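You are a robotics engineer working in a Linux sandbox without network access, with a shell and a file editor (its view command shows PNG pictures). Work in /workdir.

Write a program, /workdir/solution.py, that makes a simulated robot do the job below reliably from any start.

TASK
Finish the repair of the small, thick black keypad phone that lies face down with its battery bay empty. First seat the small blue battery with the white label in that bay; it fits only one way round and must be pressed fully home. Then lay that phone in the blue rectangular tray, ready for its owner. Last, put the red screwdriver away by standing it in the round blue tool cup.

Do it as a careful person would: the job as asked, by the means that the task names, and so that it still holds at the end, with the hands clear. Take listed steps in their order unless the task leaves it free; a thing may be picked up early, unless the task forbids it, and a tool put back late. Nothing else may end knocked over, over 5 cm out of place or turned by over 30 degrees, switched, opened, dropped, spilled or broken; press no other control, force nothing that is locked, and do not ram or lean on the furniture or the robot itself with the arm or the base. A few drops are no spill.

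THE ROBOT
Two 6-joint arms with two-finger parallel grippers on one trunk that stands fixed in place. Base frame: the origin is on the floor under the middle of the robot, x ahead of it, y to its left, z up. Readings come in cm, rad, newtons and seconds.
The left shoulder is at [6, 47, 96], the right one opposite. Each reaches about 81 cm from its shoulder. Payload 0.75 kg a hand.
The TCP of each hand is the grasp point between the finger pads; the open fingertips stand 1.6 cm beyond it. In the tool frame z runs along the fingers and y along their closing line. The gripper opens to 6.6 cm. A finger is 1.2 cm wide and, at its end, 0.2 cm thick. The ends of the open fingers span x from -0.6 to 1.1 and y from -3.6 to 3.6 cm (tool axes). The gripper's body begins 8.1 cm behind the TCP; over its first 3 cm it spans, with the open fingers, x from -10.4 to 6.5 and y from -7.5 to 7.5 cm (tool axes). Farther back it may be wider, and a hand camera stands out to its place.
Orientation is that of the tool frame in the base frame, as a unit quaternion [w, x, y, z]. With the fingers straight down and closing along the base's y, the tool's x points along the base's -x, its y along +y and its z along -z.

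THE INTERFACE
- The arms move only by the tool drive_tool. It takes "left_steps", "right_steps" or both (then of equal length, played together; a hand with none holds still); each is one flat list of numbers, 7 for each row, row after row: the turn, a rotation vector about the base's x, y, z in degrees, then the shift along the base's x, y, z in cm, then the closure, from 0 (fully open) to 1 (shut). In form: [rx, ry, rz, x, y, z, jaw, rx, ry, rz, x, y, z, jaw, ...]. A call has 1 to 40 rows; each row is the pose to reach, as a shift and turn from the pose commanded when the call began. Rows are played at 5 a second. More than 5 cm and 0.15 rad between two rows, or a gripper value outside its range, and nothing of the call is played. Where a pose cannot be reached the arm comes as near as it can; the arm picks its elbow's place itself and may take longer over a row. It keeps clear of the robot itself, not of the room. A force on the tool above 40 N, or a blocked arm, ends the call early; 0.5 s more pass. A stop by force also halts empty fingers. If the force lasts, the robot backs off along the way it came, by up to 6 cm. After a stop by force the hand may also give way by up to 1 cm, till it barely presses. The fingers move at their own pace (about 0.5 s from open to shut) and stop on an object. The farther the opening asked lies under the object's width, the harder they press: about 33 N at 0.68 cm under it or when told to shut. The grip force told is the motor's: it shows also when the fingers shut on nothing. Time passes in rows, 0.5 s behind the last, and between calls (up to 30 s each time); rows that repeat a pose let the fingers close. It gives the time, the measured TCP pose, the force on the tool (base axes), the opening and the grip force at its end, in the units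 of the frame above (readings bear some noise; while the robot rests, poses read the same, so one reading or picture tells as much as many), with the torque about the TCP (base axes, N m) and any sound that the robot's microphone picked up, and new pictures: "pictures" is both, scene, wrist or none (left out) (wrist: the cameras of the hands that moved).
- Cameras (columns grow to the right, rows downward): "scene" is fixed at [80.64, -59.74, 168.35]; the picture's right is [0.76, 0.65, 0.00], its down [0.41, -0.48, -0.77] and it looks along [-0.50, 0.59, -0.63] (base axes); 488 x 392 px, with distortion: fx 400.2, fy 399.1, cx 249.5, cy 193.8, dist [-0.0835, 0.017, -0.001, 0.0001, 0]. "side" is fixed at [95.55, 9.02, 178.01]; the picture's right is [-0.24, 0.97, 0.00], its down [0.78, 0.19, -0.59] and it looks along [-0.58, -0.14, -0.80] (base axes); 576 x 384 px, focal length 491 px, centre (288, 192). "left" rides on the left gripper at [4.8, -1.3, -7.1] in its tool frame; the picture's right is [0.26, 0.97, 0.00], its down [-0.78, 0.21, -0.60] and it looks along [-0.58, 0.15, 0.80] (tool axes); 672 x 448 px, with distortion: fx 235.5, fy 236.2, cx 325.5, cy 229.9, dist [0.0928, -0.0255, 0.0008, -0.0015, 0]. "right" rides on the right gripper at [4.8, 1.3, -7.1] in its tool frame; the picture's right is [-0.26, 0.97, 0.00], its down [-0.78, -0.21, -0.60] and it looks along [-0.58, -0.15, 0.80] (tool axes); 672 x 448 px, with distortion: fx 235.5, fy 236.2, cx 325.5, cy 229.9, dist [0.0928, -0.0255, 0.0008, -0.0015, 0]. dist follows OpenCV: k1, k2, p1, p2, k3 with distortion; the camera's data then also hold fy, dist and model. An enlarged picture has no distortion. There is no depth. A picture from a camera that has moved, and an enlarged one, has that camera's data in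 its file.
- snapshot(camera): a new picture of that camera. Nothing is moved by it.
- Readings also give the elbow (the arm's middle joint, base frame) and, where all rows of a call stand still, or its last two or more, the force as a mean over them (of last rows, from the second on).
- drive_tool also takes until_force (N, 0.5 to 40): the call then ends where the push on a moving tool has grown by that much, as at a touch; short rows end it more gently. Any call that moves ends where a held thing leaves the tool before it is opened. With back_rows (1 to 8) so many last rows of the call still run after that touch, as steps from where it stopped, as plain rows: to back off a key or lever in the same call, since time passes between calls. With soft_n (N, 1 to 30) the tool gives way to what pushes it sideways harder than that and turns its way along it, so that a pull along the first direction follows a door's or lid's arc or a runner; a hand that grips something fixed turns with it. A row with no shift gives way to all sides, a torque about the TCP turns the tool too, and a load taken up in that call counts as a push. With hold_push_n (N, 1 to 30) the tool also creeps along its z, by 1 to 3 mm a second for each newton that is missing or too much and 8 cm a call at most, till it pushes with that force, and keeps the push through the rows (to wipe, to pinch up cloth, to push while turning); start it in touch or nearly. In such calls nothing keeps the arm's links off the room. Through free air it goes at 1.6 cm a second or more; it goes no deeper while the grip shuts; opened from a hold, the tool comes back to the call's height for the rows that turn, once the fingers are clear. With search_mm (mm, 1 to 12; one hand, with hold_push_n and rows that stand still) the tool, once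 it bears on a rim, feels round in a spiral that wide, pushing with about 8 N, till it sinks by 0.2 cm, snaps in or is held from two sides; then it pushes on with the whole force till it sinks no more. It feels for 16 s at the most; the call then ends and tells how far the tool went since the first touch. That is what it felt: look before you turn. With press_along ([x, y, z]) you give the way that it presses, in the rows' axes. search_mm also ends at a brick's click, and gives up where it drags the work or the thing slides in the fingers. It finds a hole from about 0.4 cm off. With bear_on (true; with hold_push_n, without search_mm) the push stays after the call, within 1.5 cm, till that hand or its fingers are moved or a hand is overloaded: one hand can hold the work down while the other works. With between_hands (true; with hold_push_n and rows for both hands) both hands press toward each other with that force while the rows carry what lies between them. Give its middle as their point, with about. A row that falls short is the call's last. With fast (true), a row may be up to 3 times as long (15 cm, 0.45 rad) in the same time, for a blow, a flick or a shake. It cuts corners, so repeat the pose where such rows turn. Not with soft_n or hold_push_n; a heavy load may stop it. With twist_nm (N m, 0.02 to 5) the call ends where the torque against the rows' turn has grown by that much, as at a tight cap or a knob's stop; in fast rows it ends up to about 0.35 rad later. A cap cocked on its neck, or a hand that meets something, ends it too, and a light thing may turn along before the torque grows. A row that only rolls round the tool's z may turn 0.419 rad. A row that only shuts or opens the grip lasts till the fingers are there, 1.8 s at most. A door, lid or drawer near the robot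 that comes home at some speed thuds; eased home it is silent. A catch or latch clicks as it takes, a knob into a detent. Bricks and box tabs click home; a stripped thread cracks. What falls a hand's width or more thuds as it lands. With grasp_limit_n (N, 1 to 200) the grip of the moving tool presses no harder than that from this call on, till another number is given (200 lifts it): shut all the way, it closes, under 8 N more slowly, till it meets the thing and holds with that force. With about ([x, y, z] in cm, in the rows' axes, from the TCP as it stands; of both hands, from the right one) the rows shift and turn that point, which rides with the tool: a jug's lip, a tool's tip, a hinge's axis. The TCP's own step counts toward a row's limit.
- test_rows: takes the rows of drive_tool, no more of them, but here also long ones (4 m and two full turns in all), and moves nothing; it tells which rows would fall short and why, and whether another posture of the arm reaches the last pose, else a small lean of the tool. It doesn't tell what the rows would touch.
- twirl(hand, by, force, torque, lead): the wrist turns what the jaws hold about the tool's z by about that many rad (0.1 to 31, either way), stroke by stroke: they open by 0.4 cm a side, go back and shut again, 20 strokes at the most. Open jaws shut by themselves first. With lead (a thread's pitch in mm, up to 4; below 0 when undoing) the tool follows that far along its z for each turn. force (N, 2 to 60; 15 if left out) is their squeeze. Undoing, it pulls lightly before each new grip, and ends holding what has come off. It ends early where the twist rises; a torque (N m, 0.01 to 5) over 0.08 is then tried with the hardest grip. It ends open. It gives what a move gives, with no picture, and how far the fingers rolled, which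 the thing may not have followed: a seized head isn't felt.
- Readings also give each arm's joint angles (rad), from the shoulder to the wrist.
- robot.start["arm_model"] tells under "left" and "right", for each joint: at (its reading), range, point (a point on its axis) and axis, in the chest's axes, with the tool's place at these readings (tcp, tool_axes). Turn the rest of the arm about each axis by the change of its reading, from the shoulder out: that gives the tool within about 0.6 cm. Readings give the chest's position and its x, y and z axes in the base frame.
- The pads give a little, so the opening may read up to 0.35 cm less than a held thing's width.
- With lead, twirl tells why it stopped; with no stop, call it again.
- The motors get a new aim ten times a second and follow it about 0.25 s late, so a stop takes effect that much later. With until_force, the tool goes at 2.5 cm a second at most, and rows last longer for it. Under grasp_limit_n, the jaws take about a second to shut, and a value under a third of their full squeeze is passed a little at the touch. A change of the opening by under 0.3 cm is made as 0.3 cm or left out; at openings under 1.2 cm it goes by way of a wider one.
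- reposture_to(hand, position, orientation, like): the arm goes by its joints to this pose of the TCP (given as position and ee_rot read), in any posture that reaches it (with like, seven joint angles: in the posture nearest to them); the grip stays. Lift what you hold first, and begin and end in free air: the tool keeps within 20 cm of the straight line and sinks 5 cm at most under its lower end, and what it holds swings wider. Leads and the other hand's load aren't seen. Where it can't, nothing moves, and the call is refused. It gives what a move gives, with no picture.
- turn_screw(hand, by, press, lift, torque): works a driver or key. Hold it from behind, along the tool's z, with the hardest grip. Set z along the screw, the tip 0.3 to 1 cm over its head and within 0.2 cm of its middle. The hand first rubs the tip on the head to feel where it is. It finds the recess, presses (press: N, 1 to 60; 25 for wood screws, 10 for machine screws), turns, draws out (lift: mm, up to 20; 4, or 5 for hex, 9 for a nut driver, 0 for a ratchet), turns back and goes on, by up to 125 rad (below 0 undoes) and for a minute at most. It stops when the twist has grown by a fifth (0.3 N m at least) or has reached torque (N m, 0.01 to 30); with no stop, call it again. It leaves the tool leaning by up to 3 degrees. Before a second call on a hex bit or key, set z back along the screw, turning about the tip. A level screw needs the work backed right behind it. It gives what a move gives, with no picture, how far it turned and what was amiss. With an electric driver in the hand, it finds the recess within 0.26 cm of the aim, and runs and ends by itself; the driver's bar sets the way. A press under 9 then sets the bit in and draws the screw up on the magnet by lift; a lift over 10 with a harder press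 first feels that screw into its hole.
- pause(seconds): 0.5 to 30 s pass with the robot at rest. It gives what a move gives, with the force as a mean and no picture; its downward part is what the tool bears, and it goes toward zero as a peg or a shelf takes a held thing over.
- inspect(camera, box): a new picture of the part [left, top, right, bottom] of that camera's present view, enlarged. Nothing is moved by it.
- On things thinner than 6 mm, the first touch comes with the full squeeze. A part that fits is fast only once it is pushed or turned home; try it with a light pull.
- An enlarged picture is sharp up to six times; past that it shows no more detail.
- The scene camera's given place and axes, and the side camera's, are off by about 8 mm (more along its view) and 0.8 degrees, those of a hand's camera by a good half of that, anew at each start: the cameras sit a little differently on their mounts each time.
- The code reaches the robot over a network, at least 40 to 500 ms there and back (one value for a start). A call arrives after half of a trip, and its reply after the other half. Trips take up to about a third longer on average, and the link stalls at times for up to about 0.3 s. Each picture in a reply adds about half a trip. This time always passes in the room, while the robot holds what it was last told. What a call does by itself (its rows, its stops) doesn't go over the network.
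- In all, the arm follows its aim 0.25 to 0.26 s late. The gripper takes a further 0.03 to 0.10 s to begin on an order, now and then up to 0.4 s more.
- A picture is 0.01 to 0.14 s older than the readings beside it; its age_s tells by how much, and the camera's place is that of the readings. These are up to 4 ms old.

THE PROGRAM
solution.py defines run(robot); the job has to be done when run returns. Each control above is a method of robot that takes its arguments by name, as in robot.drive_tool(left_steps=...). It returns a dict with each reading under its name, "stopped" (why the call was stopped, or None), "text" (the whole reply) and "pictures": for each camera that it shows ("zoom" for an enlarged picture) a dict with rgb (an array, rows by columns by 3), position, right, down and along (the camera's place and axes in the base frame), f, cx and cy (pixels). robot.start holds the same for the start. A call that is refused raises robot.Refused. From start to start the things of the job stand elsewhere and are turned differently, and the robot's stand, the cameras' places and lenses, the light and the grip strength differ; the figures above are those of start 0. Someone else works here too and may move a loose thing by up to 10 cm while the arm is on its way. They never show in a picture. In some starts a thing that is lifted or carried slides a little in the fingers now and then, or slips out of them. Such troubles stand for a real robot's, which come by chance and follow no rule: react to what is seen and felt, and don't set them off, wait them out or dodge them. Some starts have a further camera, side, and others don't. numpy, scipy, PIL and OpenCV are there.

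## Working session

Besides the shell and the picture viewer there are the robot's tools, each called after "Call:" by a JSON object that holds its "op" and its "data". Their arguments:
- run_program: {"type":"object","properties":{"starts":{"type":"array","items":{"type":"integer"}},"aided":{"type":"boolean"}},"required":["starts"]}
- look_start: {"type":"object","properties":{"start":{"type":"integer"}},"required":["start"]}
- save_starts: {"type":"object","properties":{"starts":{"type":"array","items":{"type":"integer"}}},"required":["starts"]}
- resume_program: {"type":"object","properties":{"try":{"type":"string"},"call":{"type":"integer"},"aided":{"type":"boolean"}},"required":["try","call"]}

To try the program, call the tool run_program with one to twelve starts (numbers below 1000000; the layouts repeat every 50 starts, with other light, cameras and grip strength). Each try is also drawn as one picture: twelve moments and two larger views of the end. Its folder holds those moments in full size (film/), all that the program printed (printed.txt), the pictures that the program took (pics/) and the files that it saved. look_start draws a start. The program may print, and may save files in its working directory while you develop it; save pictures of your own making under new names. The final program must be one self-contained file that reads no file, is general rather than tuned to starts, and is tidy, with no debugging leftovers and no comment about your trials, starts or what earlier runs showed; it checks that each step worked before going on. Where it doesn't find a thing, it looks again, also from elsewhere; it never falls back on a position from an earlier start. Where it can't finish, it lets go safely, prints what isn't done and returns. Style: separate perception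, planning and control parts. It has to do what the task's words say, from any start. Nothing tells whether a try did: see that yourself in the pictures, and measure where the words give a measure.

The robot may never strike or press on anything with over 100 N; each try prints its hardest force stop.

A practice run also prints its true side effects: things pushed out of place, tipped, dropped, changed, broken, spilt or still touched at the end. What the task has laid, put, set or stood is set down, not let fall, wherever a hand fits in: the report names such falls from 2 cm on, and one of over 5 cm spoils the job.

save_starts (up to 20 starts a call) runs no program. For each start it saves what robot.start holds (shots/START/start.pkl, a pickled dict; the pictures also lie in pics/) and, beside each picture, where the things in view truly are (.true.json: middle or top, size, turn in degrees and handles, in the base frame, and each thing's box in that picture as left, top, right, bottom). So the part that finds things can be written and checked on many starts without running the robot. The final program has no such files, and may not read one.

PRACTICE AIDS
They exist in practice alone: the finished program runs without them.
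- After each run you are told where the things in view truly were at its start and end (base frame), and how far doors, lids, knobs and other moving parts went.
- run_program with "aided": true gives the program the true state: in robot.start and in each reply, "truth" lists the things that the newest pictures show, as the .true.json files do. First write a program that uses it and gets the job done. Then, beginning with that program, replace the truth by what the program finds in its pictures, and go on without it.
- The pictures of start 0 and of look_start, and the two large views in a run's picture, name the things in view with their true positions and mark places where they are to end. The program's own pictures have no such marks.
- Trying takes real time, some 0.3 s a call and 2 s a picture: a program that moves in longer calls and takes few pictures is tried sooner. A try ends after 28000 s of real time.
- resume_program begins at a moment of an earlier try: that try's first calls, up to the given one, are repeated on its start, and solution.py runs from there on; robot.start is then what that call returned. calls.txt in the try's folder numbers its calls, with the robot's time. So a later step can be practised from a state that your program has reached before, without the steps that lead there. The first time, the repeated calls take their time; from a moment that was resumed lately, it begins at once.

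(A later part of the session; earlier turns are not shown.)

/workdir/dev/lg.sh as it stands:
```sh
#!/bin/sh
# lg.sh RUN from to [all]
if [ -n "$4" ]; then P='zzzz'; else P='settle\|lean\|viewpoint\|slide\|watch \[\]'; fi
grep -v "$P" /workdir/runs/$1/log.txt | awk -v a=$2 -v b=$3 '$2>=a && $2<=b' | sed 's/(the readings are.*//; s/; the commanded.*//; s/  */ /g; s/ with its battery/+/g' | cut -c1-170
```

```bash
cd /workdir/dev; ./lg.sh 030_start156 60 235 | cut -c1-150; echo; ./lg.sh 030_start157 100 215 | cut -c1-150
```

```text
 44 68.8 LET GO
 46 72.6 PLAN battery right cost 0.8 y 0.0 tilt 12 roll 0 cam -1 goal tilt 12
 48 82.2 travel left [ 25. 40.89 113. ] err [ 0.57 -0.46 1.33] 3.8 q [-0.39 -0.23 1.54 0.07 1.91 -0.29]
 50 91.5 travel right [ 49.22 -12.54 95.27] err [-0.25 -0.24 0.19] 0.3 q [ 0.72 0.8 0.85 -0.15 1.34 0.75]
 51 91.5 v016_Batter doubt 2.171587658951684 sup 1.00 seen 1.00 delta [ 0.42 0.19 -0.12 2.04 -2. 0.95] TRUE err (0.3 0.0 0.7) foot 90.0
 53 91.5 v017_Cup doubt 2.0 sup 0.99 seen 1.00 delta [ 0.06 0.12 -0.15 -0.04 0.03 -1.4 ] TRUE err (0.4 -0.2 89.8) foot 90.0
 55 91.5 v018_Tray doubt 2.0 sup 0.88 seen 1.00 delta [ 0.02 -0.08 -0.09 -0.07 0.06 0. ] TRUE err (0.4 0.3 0.1) foot 90.0
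 55 91.5 PLAN battery right cost 0.8 y 0.0 tilt 12 roll 0 cam -1 goal tilt 12
 57 95.8 travel right [ 49.21 -12.77 92.77] err [-0.14 0.06 0.08] 0.1 q [ 0.74 0.81 0.93 -0.2 1.25 0.77]
 58 95.8 v019_Batter doubt 0.8 sup 0.92 seen 1.00 delta [-0.04 -0.02 0.06 0.16 0.15 0.33] TRUE err (0.1 0.3 0.1) foot 90.0
 61 98.6 v020_Batter doubt 0.3 sup 0.91 seen 1.00 delta [ 0.01 -0.01 -0. 0. -0.07 0.03] TRUE err (0.1 0.3 -0.2) foot 90.0
 62 100.0 GRIP 3.78
 64 101.8 v021_held sup 0.89 seen 0.81 delta [ 0.03 -0.01 0.06 0.07 -0.14 -0.02]
 66 113.8 travel right [39.84 -8.74 94.87] err [ 0.1 -0.11 0.66] 3.3 q [ 0.78 0.86 0.74 0.16 1.66 -1.85]
 67 113.8 v022_Phone doubt 3.0629360401818815 sup 0.97 seen 0.79 delta [-0.99 0.34 -0.49 -0.81 0.02 -2.6 ] TRUE err (0.4 0.0 -0.4) foot 90.0
 67 113.8 PLAN battery right cost 0.2 y 0.0 tilt 12 roll 0 cam -1 goal tilt 12
 68 113.8 v023_held_FAIL
 70 116.9 v024_held_FAIL
 71 120.2 travel right [ 43.46 -12.99 94.3 ] err [-0.21 0.02 -0.8 ] 1.1 q [ 0.69 0.86 0.8 0.12 1.61 -2.21]
 72 120.2 v025_held_FAIL
 75 125.5 LET GO
 76 127.7 >>> setback: the battery has shifted in the fingers
 81 128.9 v026_Batter doubt 2.0 sup 0.96 seen 0.78 delta [ 0.25 0.72 -0.76 0.61 -0.54 -0.32] TRUE err (-0.5 -0.7 0.3) foot 90.0
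 81 128.9 PLAN battery right cost 0.3 y 0.0 tilt 0 roll 0 cam +1 goal tilt 0
 83 137.7 travel right [ 44.43 -14.55 95.1 ] err [-0.07 0.19 0.01] 4.0 q [ 0.73 0.79 0.87 -0.05 1.55 0.94]
 84 137.7 v027_Batter doubt 2.182931027361185 sup 1.00 seen 1.00 delta [ 1.23 0.69 -0.19 -0.27 0.25 -1.17] TRUE err (0.1 0.1 -0.8) foot 90.0
 86 137.7 v028_Cup doubt 2.0 sup 1.00 seen 1.00 delta [ 0.04 0.1 -0.14 -0. 0.1 2.07] TRUE err (0.4 -0.2 92.7) foot 90.0
 88 137.7 v029_Tray doubt 2.0 sup 0.89 seen 1.00 delta [ 0.01 -0.04 -0.05 -0.01 0.02 0.01] TRUE err (0.4 0.2 0.2) foot 90.0
 88 137.7 PLAN battery right cost 0.3 y 0.0 tilt 0 roll 0 cam +1 goal tilt 0
 90 142.1 travel right [ 44. -13.18 92.6 ] err [-0.05 -0.06 0.04] 0.1 q [ 0.75 0.77 1. -0.06 1.37 1. ]
 91 142.1 v030_Batter doubt 0.8 sup 1.00 seen 1.00 delta [ 0.01 0.01 0.04 0.12 -0.17 0.3 ] TRUE err (0.1 0.1 0.7) foot 90.0
 96 147.8 v031_Batter doubt 0.3 sup 1.00 seen 1.00 delta [-0. -0.02 0. 0.04 -0.05 0.06] TRUE err (0.1 0.1 0.4) foot 90.0
 97 149.2 GRIP 3.78
 99 151.0 v032_held sup 1.00 seen 0.68 delta [-0.09 -0.02 0.05 -0.17 0.13 -0.03]
100 156.9 travel right [36.1 -1.27 94.74] err [0.04 0. 0.31] 0.8 q [ 1.01 0.95 0.59 -0.06 1.61 1.56]
101 156.9 v033_Phone doubt 2.241387183863865 sup 1.00 seen 0.72 delta [ 0.17 0.29 -0.16 -0.46 -0.09 0.8 ] TRUE err (0.2 0.4 0.4) foot 90.0
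101 156.9 PLAN battery right cost 0.2 y 0.0 tilt -0 roll 0 cam +1 goal tilt 0
102 156.9 v034_held sup 1.00 seen 0.68 delta [ 0.03 -0.03 0.02 -0.04 -0.01 0.06]
103 160.2 travel right [34.2 -2.97 94.02] err [ 0.1 0.02 -0.44] 0.5 q [ 1.02 0.84 0.84 -0.06 1.47 1.58]
104 160.2 v035_Phone doubt 0.6 sup 0.99 seen 0.69 delta [-0.06 -0.06 0.03 -0.08 0.18 0.42] TRUE err (0.1 0.3 0.8) foot 90.0
111 170.1 v036_held sup 1.00 seen 0.68 delta [-0.02 0.02 -0.04 0.08 0.01 -0.01]
112 170.1 v037_Phone doubt 0.3 sup 0.99 seen 0.54 delta [-0.02 0.01 0.01 0.09 -0.16 0.04] TRUE err (0.1 0.3 0.8) foot 90.0
115 173.3 v038_held sup 1.00 seen 0.68 delta [ 0.01 -0.01 0.02 0.03 0.01 -0.09]
116 173.3 v039_Phone doubt 0.3 sup 0.99 seen 0.52 delta [-0.03 -0.02 0.01 0.08 -0.18 -0.36] TRUE err (0.1 0.2 0.5) foot 90.0
117 175.0 LET GO
121 180.6 travel right [32.76 -4.46 95.07] err [-0.01 -0.03 0.08] 0.3 q [ 1.03 0.73 0.97 -0.06 1.44 1.58]
122 180.6 v040_PhoneB doubt 1.2899620807037615 sup 1.00 seen 0.79 delta [ 0.55 -0.08 0.01 0.11 -0.41 2.48] TRUE err (0.1 0.4 -0.0) foot 90.0
123 180.6 v041_Batter doubt 1.2715982899704688 sup 1.00 seen 1.00 delta [-0.05 -0.12 0.11 0.17 -0.09 2.57] TRUE err (0.1 0.3 0.5) foot 91.0
123 180.6 BAY True [-0.05 -0.12 0.11 0.17 -0.09 2.57]
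127 190.1 HEARD snap
127 190.1 FORCE right [6.3, 11.1, 11.5]
127 190.1 PRESS 8 True h 1.46
131 196.4 travel right [33.15 -4. 95.07] err [0.16 0.06 0. ] 0.2 q [ 1.03 0.76 0.93 -0.06 1.45 1.53]
132 196.4 v042_PhoneB doubt 1.280959668363041 sup 0.99 seen 0.96 delta [ 0.03 -0.01 -0.01 -0.04 0.09 -0.2 ] TRUE err (0.1 0.2 -0.2) foot 90.0
133 196.4 v043_Batter doubt 1.2589318905946099 sup 1.00 seen 1.00 delta [ 0.04 -0. -0.11 0.02 -0.13 0.06] TRUE err (0.2 0.3 0.4) foot 90.9
133 196.4 BAY True [-0. -0.11 -0.01 0.19 -0.22 2.63]
133 196.4 TRAY False [ -4.11 23.23 0. -0. -0. -96.41]
133 196.4 PLAN phone+ left cost 2.1 y -0.2 tilt -12 roll 0 cam -1 goal tilt 12
134 205.5 travel right [ 25. -40.89 113. ] err [0.44 0.3 0.86] 2.1 q [ 0.33 -0.29 1.58 -0.01 1.83 0.32]
137 216.6 travel left [32.49 -2.78 96.21] err [-0.24 0.26 0.21] 0.6 q [-1.13 0.88 0.69 0.14 1.45 2.61]
138 216.6 v044_Loaded doubt 2.1972328225471744 sup 0.88 seen 0.93 delta [ 0.99 -0.55 0.53 -0.02 -0.56 1.17] TRUE err (1.0 0.9 0.9) foot 90.0
140 216.6 v045_Cup doubt 2.0 sup 0.99 seen 1.00 delta [ 0.04 0.08 -0.13 -0.2 0.09 1.33] TRUE err (0.4 -0.2 93.1) foot 90.0
142 216.6 v046_Tray doubt 2.0 sup 0.90 seen 0.62 delta [ 0.03 -0.1 -0.12 -0.09 -0.07 0.05] TRUE err (0.4 0.1 0.1) foot 90.0
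142 216.6 PLAN phone+ left cost 2.1 y -0.2 tilt -12 roll 0 cam -1 goal tilt 12
144 221.3 travel left [33.42 -2.24 93.71] err [0.06 0.11 0.16] 0.3 q [-1.12 0.89 0.75 0.16 1.38 2.59]
145 221.3 v047_Loaded doubt 0.8 sup 0.88 seen 0.96 delta [-0.06 0.01 -0.03 0.05 0.19 -0.25] TRUE err (1.0 0.8 0.7) foot 90.0
149 225.8 v048_Loaded doubt 0.3 sup 0.87 seen 0.92 delta [ 0.01 0.01 -0. -0.42 -0.06 -0.15] TRUE err (1.0 0.8 0.5) foot 90.0
150 227.3 GRIP 5.12
152 229.1 v049_held sup 0.84 seen 0.84 delta [ 0.29 -0.03 0.01 0.12 -0.18 -0. ]
152 229.1 PLAN phone+ left cost 2.6 y -0.2 tilt -12 roll 0 cam -1 goal tilt 12

 67 103.4 travel left [35.83 -6.38 96.13] err [-0.03 0.28 0.23] 0.7 q [-1.13 0.9 0.68 0.23 1.22 2.56]
 68 103.4 v024_Loaded doubt 2.293949787500533 sup 0.98 seen 1.00 delta [-1.05 -0.5 -0.42 -3.03 -1.03 0.27] TRUE err (0.0 0.9 0.7) foot 90.0
 70 103.4 v025_Cup doubt 2.0 sup 0.96 seen 1.00 delta [-0. -0.16 0.17 0.59 0.04 9.16] TRUE err (-0.4 0.7 -5.3) foot 90.0
 73 103.4 v026_Tray doubt 2.0 sup 0.86 seen 1.00 delta [ 0. -0.05 0.04 -0.01 0.02 0.03] TRUE err (0.9 -0.4 -0.5) foot 90.0
 73 103.4 PLAN phone+ left cost 3.7 y -0.2 tilt -24 roll 0 cam +1 goal tilt 24
 75 107.6 travel left [36.36 -5.33 93.63] err [-0.05 0.16 -0.28] 0.5 q [-1.1 0.91 0.76 0.18 1.15 2.57]
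 76 107.6 v027_Loaded doubt 0.8 sup 0.96 seen 1.00 delta [ 0.03 0.01 0.04 -0.14 -0.2 0.19] TRUE err (0.4 0.7 0.8) foot 90.0
 86 120.1 v028_Loaded doubt 0.3 sup 0.99 seen 0.93 delta [-0.03 -0.01 0.01 -0.1 0.03 0.12] TRUE err (0.4 0.8 1.0) foot 90.0
 91 127.0 GRIP 5.12
 93 128.8 v029_held sup 0.97 seen 0.90 delta [ 0.25 0.05 -0.01 0.05 -0.01 0.21]
 93 128.8 >>> setback: no grip brings the phone+ there
 95 132.9 travel left [36.84 -4.59 94.36] err [ 0.12 0.06 -0.18] 0.2 q [-1.09 0.9 0.76 0.19 1.17 2.53]
 96 132.9 v030_held sup 0.96 seen 0.90 delta [-0.03 -0.03 -0.01 -0.08 -0.14 0.13]
100 139.1 LET GO
101 141.3 PLAN phone+ left cost 3.7 y -0.2 tilt -24 roll 0 cam +1 goal tilt 24
103 143.7 travel left [36.71 -4.82 96.13] err [ 0.13 0.01 -0.03] 0.2 q [-1.09 0.9 0.68 0.19 1.24 2.53]
104 143.7 v031_Loaded doubt 2.254841143440406 sup 1.00 seen 1.00 delta [ 0.05 0. -0.04 0.27 0.12 -0.26] TRUE err (0.4 0.7 0.9) foot 90.0
106 143.7 v032_Cup doubt 2.0 sup 0.96 seen 1.00 delta [ -0.01 0.13 -0.17 -0.85 -0.06 -14.64] TRUE err (-0.4 0.8 -31.8) foot 90.0
109 143.7 v033_Tray doubt 2.0 sup 0.87 seen 1.00 delta [ 0. -0.05 0.04 -0.02 0.04 0.05] TRUE err (0.9 -0.4 -0.5) foot 90.0
110 143.7 v034_Tray doubt 2.0 sup 0.86 seen 1.00 delta [ 0.01 -1.14 0.03 -0.98 -0.2 0.21] TRUE err (0.9 -0.4 -0.5) foot 90.0
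110 143.7 PLAN phone+ left cost 3.7 y -0.2 tilt -24 roll 0 cam +1 goal tilt 24
112 147.8 travel left [36.66 -4.86 93.63] err [-0.15 -0.03 0.2 ] 0.1 q [-1.1 0.9 0.76 0.2 1.17 2.51]
113 147.8 v035_Loaded doubt 0.8 sup 0.97 seen 1.00 delta [-0.05 0. 0.02 -0.17 -0.16 0.2 ] TRUE err (0.4 0.8 1.1) foot 90.0
121 157.8 v036_Loaded doubt 0.3 sup 0.99 seen 0.93 delta [ 0.02 0.01 0.02 -0.1 0.01 0.15] TRUE err (0.4 0.7 1.3) foot 90.0
125 163.2 GRIP 5.12
127 165.0 v037_held sup 0.96 seen 0.91 delta [ 0.24 0.04 0.02 -0.13 -0.35 0.31]
127 165.0 PLAN phone+ left cost 7.5 y -0.2 tilt -24 roll -0 cam +1 goal tilt 24
129 175.4 travel left [32.48 16.33 96.76] err [ 0.08 -0.04 0.5 ] 0.4 q [-0.93 0.2 1.72 0.19 0.9 2.56]
130 175.4 v038_Tray doubt 1.9803795028157656 sup 1.00 seen 0.28 delta [ 1.13 0.06 -0.11 -0.48 -0.08 0.89] TRUE err (0.2 0.6 1.3) foot 90.0
131 175.4 v039_held sup 0.90 seen 0.91 delta [-0. 0.01 0.01 -0.19 0.64 0.13]
131 175.4 >>> setback: no grip brings the phone+ there
132 180.6 travel left [26.85 5.42 94.4 ] err [-0.05 0.03 0.02] 0.2 q [-1.19 0.42 1.53 0.26 0.9 2.33]
133 180.6 v040_held sup 0.94 seen 0.91 delta [ 0.01 -0.03 -0.02 0.27 -0.48 0.02]
136 185.1 LET GO
138 195.2 travel left [ 25. 40.9 113. ] err [ 0.36 -0.42 0.8 ] 2.7 q [-0.32 -0.21 1.53 -0. 1.93 -0.33]
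140 195.2 v041_Tray doubt 2.0 sup 0.86 seen 1.00 delta [ 0.09 0.09 -0.1 0.09 -0.09 0.06] TRUE err (-0.8 1.0 0.4) foot 90.0
141 195.2 v042_Loaded doubt 2.0 sup 0.91 seen 1.00 delta [-0.17 -0.26 -0.3 -0.12 0.12 0.04] TRUE err (-0.4 0.0 0.1) foot 90.0
141 195.2 TRAY False [-13.1 -1.46 0. 0. 0. 173.63]
141 195.2 PLAN phone+ left cost 1.9 y -0.2 tilt 0 roll 0 cam -1 goal tilt 0
143 205.4 travel left [27.51 2.99 96.22] err [-0.07 0.21 -0.05] 0.4 q [-1.1 0.71 0.98 -0.04 1.5 -0.54]
144 205.4 v043_Loaded doubt 2.178819105051686 sup 1.00 seen 0.99 delta [-1.25 -0.39 0.35 0.69 -0.13 -0.19] TRUE err (0.2 0.8 -0.1) foot 90.0
146 205.4 v044_Cup doubt 2.0 sup 1.00 seen 1.00 delta [ 0.01 -0.36 0.42 1.85 0.07 0.56] TRUE err (-0.4 0.6 -15.2) foot 90.0
148 205.4 v045_Tray doubt 2.0 sup 0.87 seen 0.48 delta [-0.6 2.1 0.6 0.85 1.13 0.85] TRUE err (-0.6 -0.6 2.5) foot 90.0
150 205.4 v046_Tray doubt 2.0 sup 0.86 seen 1.00 delta [ 0. -0.06 0.05 -0.05 0.05 0.04] TRUE err (0.9 -0.4 -0.5) foot 90.0
151 205.4 v047_Tray doubt 2.0 sup 0.86 seen 1.00 delta [ 0.01 -0.84 0.14 -0.15 1.23 -0.07] TRUE err (0.9 -0.4 -0.5) foot 90.0
151 205.4 PLAN phone+ left cost 2.0 y -0.2 tilt 0 roll 0 cam -1 goal tilt 0
153 210.5 travel left [27.79 4.3 93.72] err [ 0.08 0.01 -0.29] 0.2 q [-1.08 0.68 1.1 -0.04 1.39 -0.51]
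154 210.5 v048_Loaded doubt 0.8 sup 0.97 seen 0.95 delta [-0. -0.04 0.03 -0.32 -0.5 0.4 ] TRUE err (0.2 0.8 0.5) foot 90.0
```

```bash
cd /workdir; ls; ls dev src runs | head -120; wc -l src/*.py
```

```text
__pycache__
dev
pics
runs
shots
solution.py
src
start0
dev:
a.txt
a0.txt
b.txt
b0.txt
bak
base0.py
bat_cal.pkl
build.sh
cal_bat.py
cal_cup.py
cal_fing.py
cal_ph.py
cal_phone.py
cal_phone2.py
calib.py
coarse.pkl
common.py
e.py
e1.py
e2.py
edit.py
exp1.py
exp_cup.py
kin.py
layouts.py
lg.sh
lib.py
m.png
m1.png
mont.py
motion0.py
n.txt
noside.py
o.txt
phone_cal.pkl
phone_cal2.pkl
plot.py
rep.py
sv.py
t1.py
t2.py
t3.py
t4.py
t5.py
t6.py
t_cam.py
t_coarse.py
t_cup.py
t_dip.py
t_end.py
t_held.py
t_held2.py
t_lean.py
t_mask.py
t_one.py
t_plan.py
t_ray.py
t_sag.py
t_sd.py
t_sd2.py
t_tr.py
t_views.py
t_vp.py
tail.py
tail0.py
vis.py

runs:
004_start0
005_start4
006_start8
007_start10
007_start8
007_start9
008_start10
009_start8
009_start9
010_start11
011_start16
012_start16
013_start16
014_start8
015_start1
015_start12
015_start13
015_start2
015_start3
015_start5
015_start6
015_start7
016_start1
016_start12
016_start13
016_start2
016_start3
016_start5
016_start6
016_start7
017_start13
017_start14
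017_start15
017_start17
017_start4
017_start6
017_start7
017_start9
018_start14
018_start17
018_start21
018_start22
018_start27
018_start31
018_start33
018_start36
018_start40
018_start47
018_start49
018_start9
019_start18
   95 src/p1_geometry.py
  651 src/p2_perception.py
  490 src/p3_planning.py
  369 src/p4_control.py
  464 src/p5_job.py
 2069 total
```

```bash
cd /workdir; cat src/p5_job.py
```

```text
# ---------------------------------------------------------------- control: handling things

class Worker:
    """Finds, picks up and sets down things with the two arms."""

    def __init__(self, robot):
        self.arms = [Arm(robot, side) for side in ("left", "right")]
        self.lookout = Lookout(robot, self.arms)
        self.things = self.lookout.things
        self.ground = self.errors_at_grip = None
        self.astray = {}

    def holder(self, shape):
        return next((arm for arm in self.arms if arm.hand.load is shape), None)

    def park(self, arm):
        """Take an empty hand up and aside, out of the cameras' and the other arm's way."""
        target = shift(25, 0.87 * arm.kinematics.shoulder[1], COUNTER_Z + 23) @ turn("y", np.pi)
        if not arm.hand.load and gap(arm.pose, target)[0] > 4:
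            arm.travel(target, self.things)

    def engage(self, arm):
        """Make an empty hand ready for work."""
        for other in self.arms:
            if other is not arm:
                self.park(other)
        arm.set_opening(FULL_OPENING)

    def survey(self, shapes):
        """Calibrate the hands' cameras, find the things, and note the free ground that they mark out."""
        for arm in self.arms:
            self.park(arm)
            for sideways in (0, 6, -6):
                arm.settle(shift(y=sideways) @ arm.pose, 2.0)
                if arm.calibrate():
                    break
        self.find([shape for shape in shapes if shape not in self.things])
        self.ground = Ground(self.things)

    def clear_hands(self):
        for arm in self.arms:
            if arm.hand.load:
                self.put_down(arm)
            self.park(arm)

    def start_afresh(self, shapes):
        """Empty and park the hands, and give up what is believed about the places of these things."""
        self.clear_hands()
        self.astray.update({shape: None for shape in shapes if not self.lookout.is_masked(shape)})

    def find(self, shapes):
        """Find things anywhere: with the fixed cameras, again with the hands aside, then with the hands' cameras."""
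        missing = self.lookout.find(shapes)
        if missing:
            self.clear_hands()
            missing = self.lookout.find(missing)
        for arm, (x, y) in itertools.product(self.arms, ((32, 0.6), (32, 0.2), (42, 0.3), (44, 0.65))):
            if missing:
                self.engage(arm)
                arm.travel(shift(x, y * arm.kinematics.shoulder[1], COUNTER_Z + 20) @ turn("y", np.pi - 0.2), self.things)
                missing = [shape for shape in missing if not self.lookout.look_around(arm, shape, self.lookout.area)]
        if missing:
            raise Lost("cannot find the " + " and the ".join(shape.name for shape in missing))

    def find_astray(self):
        """Find what has gone astray, first with the hand that lost it. What isn't flat and by itself gets a close look."""
        astray = dict(self.astray)
        self.find([shape for shape, arm in astray.items()
                   if not (arm and self.lookout.look_around(arm, shape, around(self.things[shape], 13)))])
        self.astray.clear()
        for shape in astray:
            if shape.may_lean and (not lies_flat(shape, self.things[shape]) or neighbours_of(shape, self.things)):
                self.visit(shape)

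    def visit(self, shape):
        """Look at a thing from above with whichever hand gets there best; gives that arm."""
        pose = self.things[shape]
        top = shift(*pose[:2, 3], apply(pose, shape.corners)[:, 2].max() + 1.0) @ turn("z", yaw_of(pose))
        arm, tool = self.reach(top, np.radians(np.arange(0, 360, 30)), without(self.things, shape))
        self.examine(arm, shape, inverse(pose) @ tool, 1.0, 1.5)
        return arm

    def reach(self, pose, yaws, things):
        """An arm, made ready, and its tool pose for bringing the fingertips to a pose."""
        plan = plan_touch(self.arms, pose, yaws, things)
        if plan is None:
            raise Setback("no hand gets there")
        self.engage(plan[0])
        return plan

    def examine(self, arm, shape, work, doubt, lowest):
        """Look at a thing from near a tool pose given in its frame; if need be from farther off."""
        for farther in (0, 1, 2):
            shown = {self.lookout.look_of(thing): self.things[thing] for thing in self.stack(shape)}
            pose = viewpoint(arm, shown, self.things[shape] @ work, self.things, self.ground, doubt + farther, lowest + 2 * farther)
            if pose is not None:
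                arm.travel(pose, self.things)
                if self.sight(arm, shape, min(2 * doubt + farther, 2.0)):
                    return
        self.start_afresh(self.stack(shape))
        raise Setback(f"the {shape.name} cannot be seen from near")

    def stack(self, shape):
        return [*supports_of(shape, self.things[shape], self.things), shape]

    def sight(self, arm, shape, doubt):
        """Sight what a thing lies on, the thing and its neighbours; tells whether the first two were seen."""
        stack = self.stack(shape)
        for thing in stack:
            before = self.things[thing]
            if not self.lookout.look(arm, thing, doubt) and (thing is shape or not self.lookout.is_masked(thing)):
                self.watch(thing)
                if not self.lookout.look_around(arm, thing, around(before, 13)):
                    return False
            if has_moved(thing, self.things[thing], before):
                raise Setback(f"the {thing.name} has moved")
        for thing in neighbours_of(shape, self.things):
            if thing not in stack and doubt > 0.5:
                self.lookout.glance(arm, thing, doubt)
        return True

    def follow(self, arm, shape):
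        """Sight a thing anew during close work."""
        if not self.sight(arm, shape, 0.3):
            raise Setback(f"the {shape.name} is lost from sight")

    def check_grip(self, arm, shallowest=np.inf):
        """Measure how the load lies in the hand. One that isn't recognised there, or is held too high up, is put down."""
        load = arm.hand.load
        seen = self.lookout.measure_grip(arm)
        if not seen:
            arm.rise(1.0)
            seen = self.lookout.measure_grip(arm)
        if not seen or apply(inverse(arm.hand.grip), FINGERTIP)[2] > shallowest:
            self.put_down(arm)
            self.astray[load] = arm
            raise Setback(f"the {load.name} has shifted in the fingers")

    def watch(self, *shapes):
        for shape in shapes:
            if self.lookout.was_moved(shape):
                raise Setback(f"the {shape.name} has moved")

    def plan(self, shape, destination, arms=None, former=None):
        plan = plan_transfer(arms or self.arms, shape, destination, self.things, former)
        if plan is None:
            raise Setback(f"no grip brings the {shape.name} there")
        return plan

    def pick_up(self, shape, destination):
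        """Grip a thing in a way that also reaches the destination, and lift it."""
        handling, plan = HANDLING[shape], self.plan(shape, destination)
        arm, over = plan.arm, np.ptp(shape.corners[:, 2]) + 0.4
        self.engage(arm)
        self.examine(arm, shape, plan.hold, 2.0, over + 2.5)
        self.watch(CUP, TRAY)
        hold = self.plan(shape, destination, [arm], plan).hold
        arm.set_opening(max(handling.opening, 4.5))
        self.examine(arm, shape, hold, 0.4, over)
        arm.set_opening(handling.opening)
        arm.settle(self.things[shape] @ shift(z=over) @ hold, 0.25)
        arm.settle(self.things[shape] @ hold)
        if shape is not SCREWDRIVER:
            self.follow(arm, shape)
            arm.settle(self.things[shape] @ hold, 0.13)
        arm.set_opening(0.0)
        self.lookout.touch(shape)
        if abs(arm.hand.opening - handling.width + 0.1) > 0.45:
            self.astray[shape] = arm
            raise Setback(f"the grip missed the {shape.name}")
        self.errors_at_grip = arm.lean, arm.offset
        arm.hand.load, arm.hand.grip = shape, inverse(arm.pose) @ self.lookout.take(shape)
        arm.rise(2.0)
        self.check_grip(arm, handling.shallowest)

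    def let_go(self, arm, spare):
        """Open the fingers by so much, and note where the load is."""
        load, pose = arm.hand.load, arm.pose @ arm.hand.grip
        arm.hand.load = None
        arm.set_opening(HANDLING[load].width + spare)
        self.lookout.put(load, pose)

    def put_on_counter(self, arm, spot):
        shape = arm.hand.load
        arm.lean, arm.offset = self.errors_at_grip
        arm.travel(shift(z=2.5) @ spot @ inverse(arm.hand.grip), self.things)
        self.lookout.measure_grip(arm)
        arm.settle(shift(z=0.8) @ spot @ inverse(arm.hand.grip), 0.4)
        arm.settle(shift(z=0.2) @ spot @ inverse(arm.hand.grip), 0.25)
        self.let_go(arm, 1.4)
        self.lookout.put(shape, laid_flat(shape, self.things[shape]))
        arm.rise(3.0)

    def put_down(self, arm):
        """Lay a hand's load on the nearest free spot."""
        spot = nearest_spot(arm, self.things, self.ground)
        if spot is None:
            raise Setback(f"no free spot for the {arm.hand.load.name}")
        self.put_on_counter(arm, spot)

    def drag(self, shape):
        """Draw a thing away from its neighbours with the shut fingers' tips on its top."""
        spot = dragging_spot(shape, self.things[shape])
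        arm, tool = self.reach(spot, np.radians(np.arange(0, 360, 30)), without(self.things, shape))
        self.examine(arm, shape, inverse(self.things[shape]) @ tool, 0.8, 2.5)
        tool = shift(*(dragging_spot(shape, self.things[shape]) - spot)[:3, 3]) @ tool
        way = plan_drag(arm, tool, shape, self.things, self.ground)
        arm.set_opening(0.0)
        arm.settle(shift(z=2.5) @ tool, 0.4)
        arm.settle(shift(z=0.5) @ tool, 0.25)
        arm.press(3, way)
        self.lookout.put(shape, laid_flat(shape, shift(*way) @ self.lookout.take(shape)))
        self.astray[shape] = arm
        arm.rise(5.0)
        arm.set_opening(FULL_OPENING)
        self.find_astray()

    def free(self, shape):
        for _ in range(2):
            if not self.holder(shape) and is_stuck(shape, self.things):
                self.drag(shape)

    def move_within_reach(self, shape):
        """Bring a thing to a better spot first, if what is to be done with it is hard or impossible where it lies."""
        direct = onward_cost(self.arms, shape, self.things)
        if direct > 4.5:
            spot, cost = plan_detour(self.arms, shape, self.things, self.ground)
            if cost + 1.0 < direct:
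                self.pick_up(shape, on_counter(spot))
                self.put_on_counter(self.holder(shape), spot)
            elif np.isinf(direct) and shape is not PHONE:
                self.drag(shape)

    def drop_useless_grip(self, shape):
        arm = self.holder(shape)
        if arm and plan_transfer([arm], shape, DESTINATIONS[shape], self.things) is None:
            self.put_down(arm)

    def take(self, shape):
        """The arm that holds a thing so that it reaches its destination; the thing is picked up or gripped anew if need be."""
        self.drop_useless_grip(shape)
        if not self.holder(shape):
            self.free(shape)
            self.move_within_reach(shape)
            self.pick_up(shape, DESTINATIONS[shape])
        return self.holder(shape)

    def recover(self):
        """After a setback: note what has slipped out of a hand, and take the hands off the things."""
        for arm in self.arms:
            load = arm.hand.load
            if load and arm.hand.opening < 0.5 * HANDLING[load].width:
                self.lookout.put(load, laid_flat(load, arm.pose @ arm.hand.grip))
                arm.hand.load, self.astray[load] = None, arm
            if not arm.hand.load and arm.jaw == 1.0 and arm.hand.opening > 0.5:
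                arm.set_opening(min(arm.hand.opening + 1.0, FULL_OPENING))
            for _ in range(4):
                if height_of(arm.pose, arm.hand) < 2.0 or clearance(arm.pose, Hand(FULL_OPENING), self.things) < 0.3:
                    arm.rise(2.5)
            if arm in self.astray.values():
                arm.set_opening(FULL_OPENING)


# ---------------------------------------------------------------- the job

class Repair:
    """The three steps. Each starts from whatever state it finds and returns only once its result has been seen."""

    def __init__(self, robot):
        self.worker = Worker(robot)
        self.lookout, self.things = self.worker.lookout, self.worker.things

    def survey(self):
        self.worker.survey((BATTERY, PHONE, TRAY, CUP, SCREWDRIVER))

    def seat_battery(self):
        worker = self.worker
        if worker.holder(PHONE):
            worker.put_down(worker.holder(PHONE))
        worker.find_astray()
        worker.drop_useless_grip(BATTERY)
        if worker.holder(BATTERY):
            self.lay_in_bay(worker.holder(BATTERY))
        elif not over_bay(against_seat(self.things)):
            worker.free(BATTERY)
            if BATTERY not in riders_of(PHONE, self.things):
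                worker.move_within_reach(PHONE)
            self.lay_in_bay(worker.take(BATTERY))
        elif not in_bay(against_seat(self.things)):
            if is_stuck(BATTERY, self.things):
                self.slide_into_bay()
            else:
                self.lay_in_bay(worker.take(BATTERY))
        self.press_home()
        self.lookout.take(BATTERY)
        self.lookout.put(LOADED_PHONE, self.lookout.take(PHONE))

    def lay_in_bay(self, arm):
        worker = self.worker

        def above(rise):
            """The tool's pose with the battery over its seat and the fingertips so far over the rim."""
            tool = self.things[PHONE] @ PHONE.seat @ inverse(arm.hand.grip)
            return shift(z=PHONE.rim + rise - height_of(tool, Hand(arm.hand.opening))) @ tool

        worker.examine(arm, PHONE, PHONE.seat @ inverse(arm.hand.grip), 1.0, 2.2)
        worker.plan(BATTERY, IN_BAY)
        worker.check_grip(arm)
        worker.examine(arm, PHONE, PHONE.seat @ inverse(arm.hand.grip), 0.3, 1.5)
        arm.settle(above(0.7), 0.2)
        for rise in (0.5, 0.12, 0.12, 0.12):
            arm.settle(above(rise))
            worker.check_grip(arm)
            worker.follow(arm, PHONE)
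            distance, angle = gap(arm.pose, above(0.12))
            if distance + 3 * angle < 0.13:
                break
        if apart(arm.pose, above(0.12)) > 0.2:
            raise Setback("the battery cannot be brought over the bay")
        worker.let_go(arm, 1.2)
        self.lookout.put(BATTERY, self.things[PHONE] @ PHONE.seat)
        arm.rise(2.0)

    def slide_into_bay(self):
        """Cage a battery that hangs on the bay's side between the fingertips, and slide it to the middle."""
        worker = self.worker
        x, y = against_seat(self.things)[:2, 3]
        middle = self.things[PHONE] @ PHONE.seat @ shift(0, y, PHONE.rim + 0.12 - PHONE.seat[2, 3])
        arm, tool = worker.reach(middle, (np.pi / 2, -np.pi / 2), without(self.things, PHONE, BATTERY))
        hold = inverse(self.things[PHONE]) @ tool
        worker.examine(arm, BATTERY, inverse(self.things[BATTERY]) @ tool, 0.5, 1.5)
        for rise in (1.2, 0):
            arm.settle(self.things[PHONE] @ shift(x, 0, rise) @ hold, 0.15)
        arm.set_opening(HANDLING[BATTERY].width + 0.2)
        arm.settle(self.things[PHONE] @ hold)
        arm.set_opening(HANDLING[BATTERY].opening)
        self.lookout.put(BATTERY, self.things[PHONE] @ PHONE.seat @ shift(y=y))
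        arm.rise(2.0)

    def press_home(self):
        """Press the battery's middle with the fingertips, harder each time, until it is seen to be home."""
        worker = self.worker
        top = self.things[PHONE] @ PHONE.seat @ shift(z=BATTERY.top + 0.1)
        arm, tool = worker.reach(top, np.radians(np.arange(0, 360, 30)), without(self.things, PHONE, BATTERY))
        hold = inverse(self.things[PHONE]) @ tool

        def measure():
            arm.set_opening(FULL_OPENING)
            worker.examine(arm, BATTERY, inverse(self.things[BATTERY]) @ self.things[PHONE] @ hold, 0.6, 2.0)
            if not in_bay(against_seat(self.things)):
                raise Setback("the battery lies askew")
            return against_seat(self.things)

        before = measure()
        self.lookout.touch(PHONE)
        for force in (8, 16, 24, 30):
            arm.set_opening(1.0)
            arm.settle(shift(z=0.4) @ self.things[PHONE] @ hold, 0.2)
            arm.press(force)
            arm.rise(2.0)
            if is_home(measure(), before, any(arm.snap_heard for arm in worker.arms)):
                return
        raise Setback("the battery does not go home")

    def lay_phone(self):
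        worker = self.worker
        worker.find_astray()
        if worker.holder(LOADED_PHONE) or not in_tray(self.things):
            self.lower_into_tray(worker.take(LOADED_PHONE))
        worker.visit(LOADED_PHONE)
        if not in_tray(self.things):
            raise Setback("the phone does not lie in the tray")

    def lower_into_tray(self, arm):
        worker = self.worker
        for doubt, lowest in ((0.8, IN_TRAY.rise + 0.3), (0.3, IN_TRAY.rise)):
            goal = worker.plan(LOADED_PHONE, IN_TRAY).goal
            worker.examine(arm, TRAY, goal @ inverse(arm.hand.grip), doubt, lowest)
            worker.check_grip(arm)
        tool = self.things[TRAY] @ goal @ inverse(arm.hand.grip)
        arm.settle(shift(z=IN_TRAY.rise - 0.3) @ tool, 0.2)
        arm.settle(shift(z=2.0) @ tool, 0.3)
        arm.settle(shift(z=0.1) @ tool, 0.2)
        worker.let_go(arm, 0.5)
        arm.rise(IN_TRAY.rise + 0.5)

    def stand_screwdriver(self):
        worker = self.worker
        beside_cup = SCREWDRIVER in worker.astray and apart(self.things[SCREWDRIVER], self.things[CUP]) < 9
        if not (beside_cup and self.seen_in_cup()):
            worker.find_astray()
            self.lower_into_cup(worker.take(SCREWDRIVER))
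            if not self.seen_in_cup():
                raise Setback("the screwdriver is not in the cup")

    def lower_into_cup(self, arm):
        worker = self.worker

        def above(rise):
            return shift(z=rise) @ self.things[CUP] @ goal @ inverse(arm.hand.grip)

        for doubt in (2.5, 1.8):
            goal = worker.plan(SCREWDRIVER, IN_CUP).goal
            worker.examine(arm, CUP, dipped(goal @ inverse(arm.hand.grip)), doubt, 2.0)
            worker.check_grip(arm)
        for _ in range(3):
            goal = worker.plan(SCREWDRIVER, IN_CUP).goal
            arm.travel(above(IN_CUP.rise), self.things)
            worker.watch(CUP)
            worker.check_grip(arm)
            if gap(arm.pose, above(IN_CUP.rise))[1] < 0.1:
                break
        arm.settle(above(IN_CUP.rise), 0.7)
        arm.slide(above(2.5), 2.5)
        arm.settle(above(0.0), 0.35)
        worker.let_go(arm, 1.8)
        worker.astray[SCREWDRIVER] = arm
        arm.slide(shift(z=1.5) @ arm.pose @ shift(z=-8))

    def seen_in_cup(self):
        self.worker.clear_hands()
        camera, cup = self.lookout.watch(CUP)
        return bool(camera) and red_in_cup(camera.view(apply(cup, CUP.corners), 1.0), cup) > 0.6


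def persist(robot, worker, step, shapes, attempts):
    """Run a step, and again after each setback; gives the last setback if it never succeeds.

    When a setback repeats itself, the step's things are looked for afresh.
    """
    setbacks = []
    while len(setbacks) < attempts:
        try:
            if setbacks:
                worker.recover()
            if len(setbacks) > 1 and str(setbacks[-1]) == str(setbacks[-2]):
                worker.start_afresh(shapes)
            step()
            return None
        except (Setback, robot.Refused) as setback:
            print("setback:", setback)
            setbacks.append(setback)
            if sum(isinstance(earlier, Lost) for earlier in setbacks) > 2:
                break
    return setbacks[-1]


def run(robot):
    repair = Repair(robot)
    steps = [("finding the things", repair.survey, ()),
             ("seating the battery", repair.seat_battery, (PHONE, BATTERY)),
             ("laying the phone in the tray", repair.lay_phone, (TRAY, LOADED_PHONE)),
             ("standing the screwdriver in the cup", repair.stand_screwdriver, (CUP, SCREWDRIVER))]
    for index, (name, step, shapes) in enumerate(steps):
        trouble = persist(robot, repair.worker, step, shapes, 14)
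        if trouble:
            print("Not done:", ", ".join(name for name, _, _ in steps[index:]) + ";", trouble)
            break
    else:
        print("Done: the battery is home, the phone lies in the tray and the screwdriver stands in the cup.")
    if persist(robot, repair.worker, repair.worker.clear_hands, (), 3):
        print("Not done: taking the hands clear.")
```

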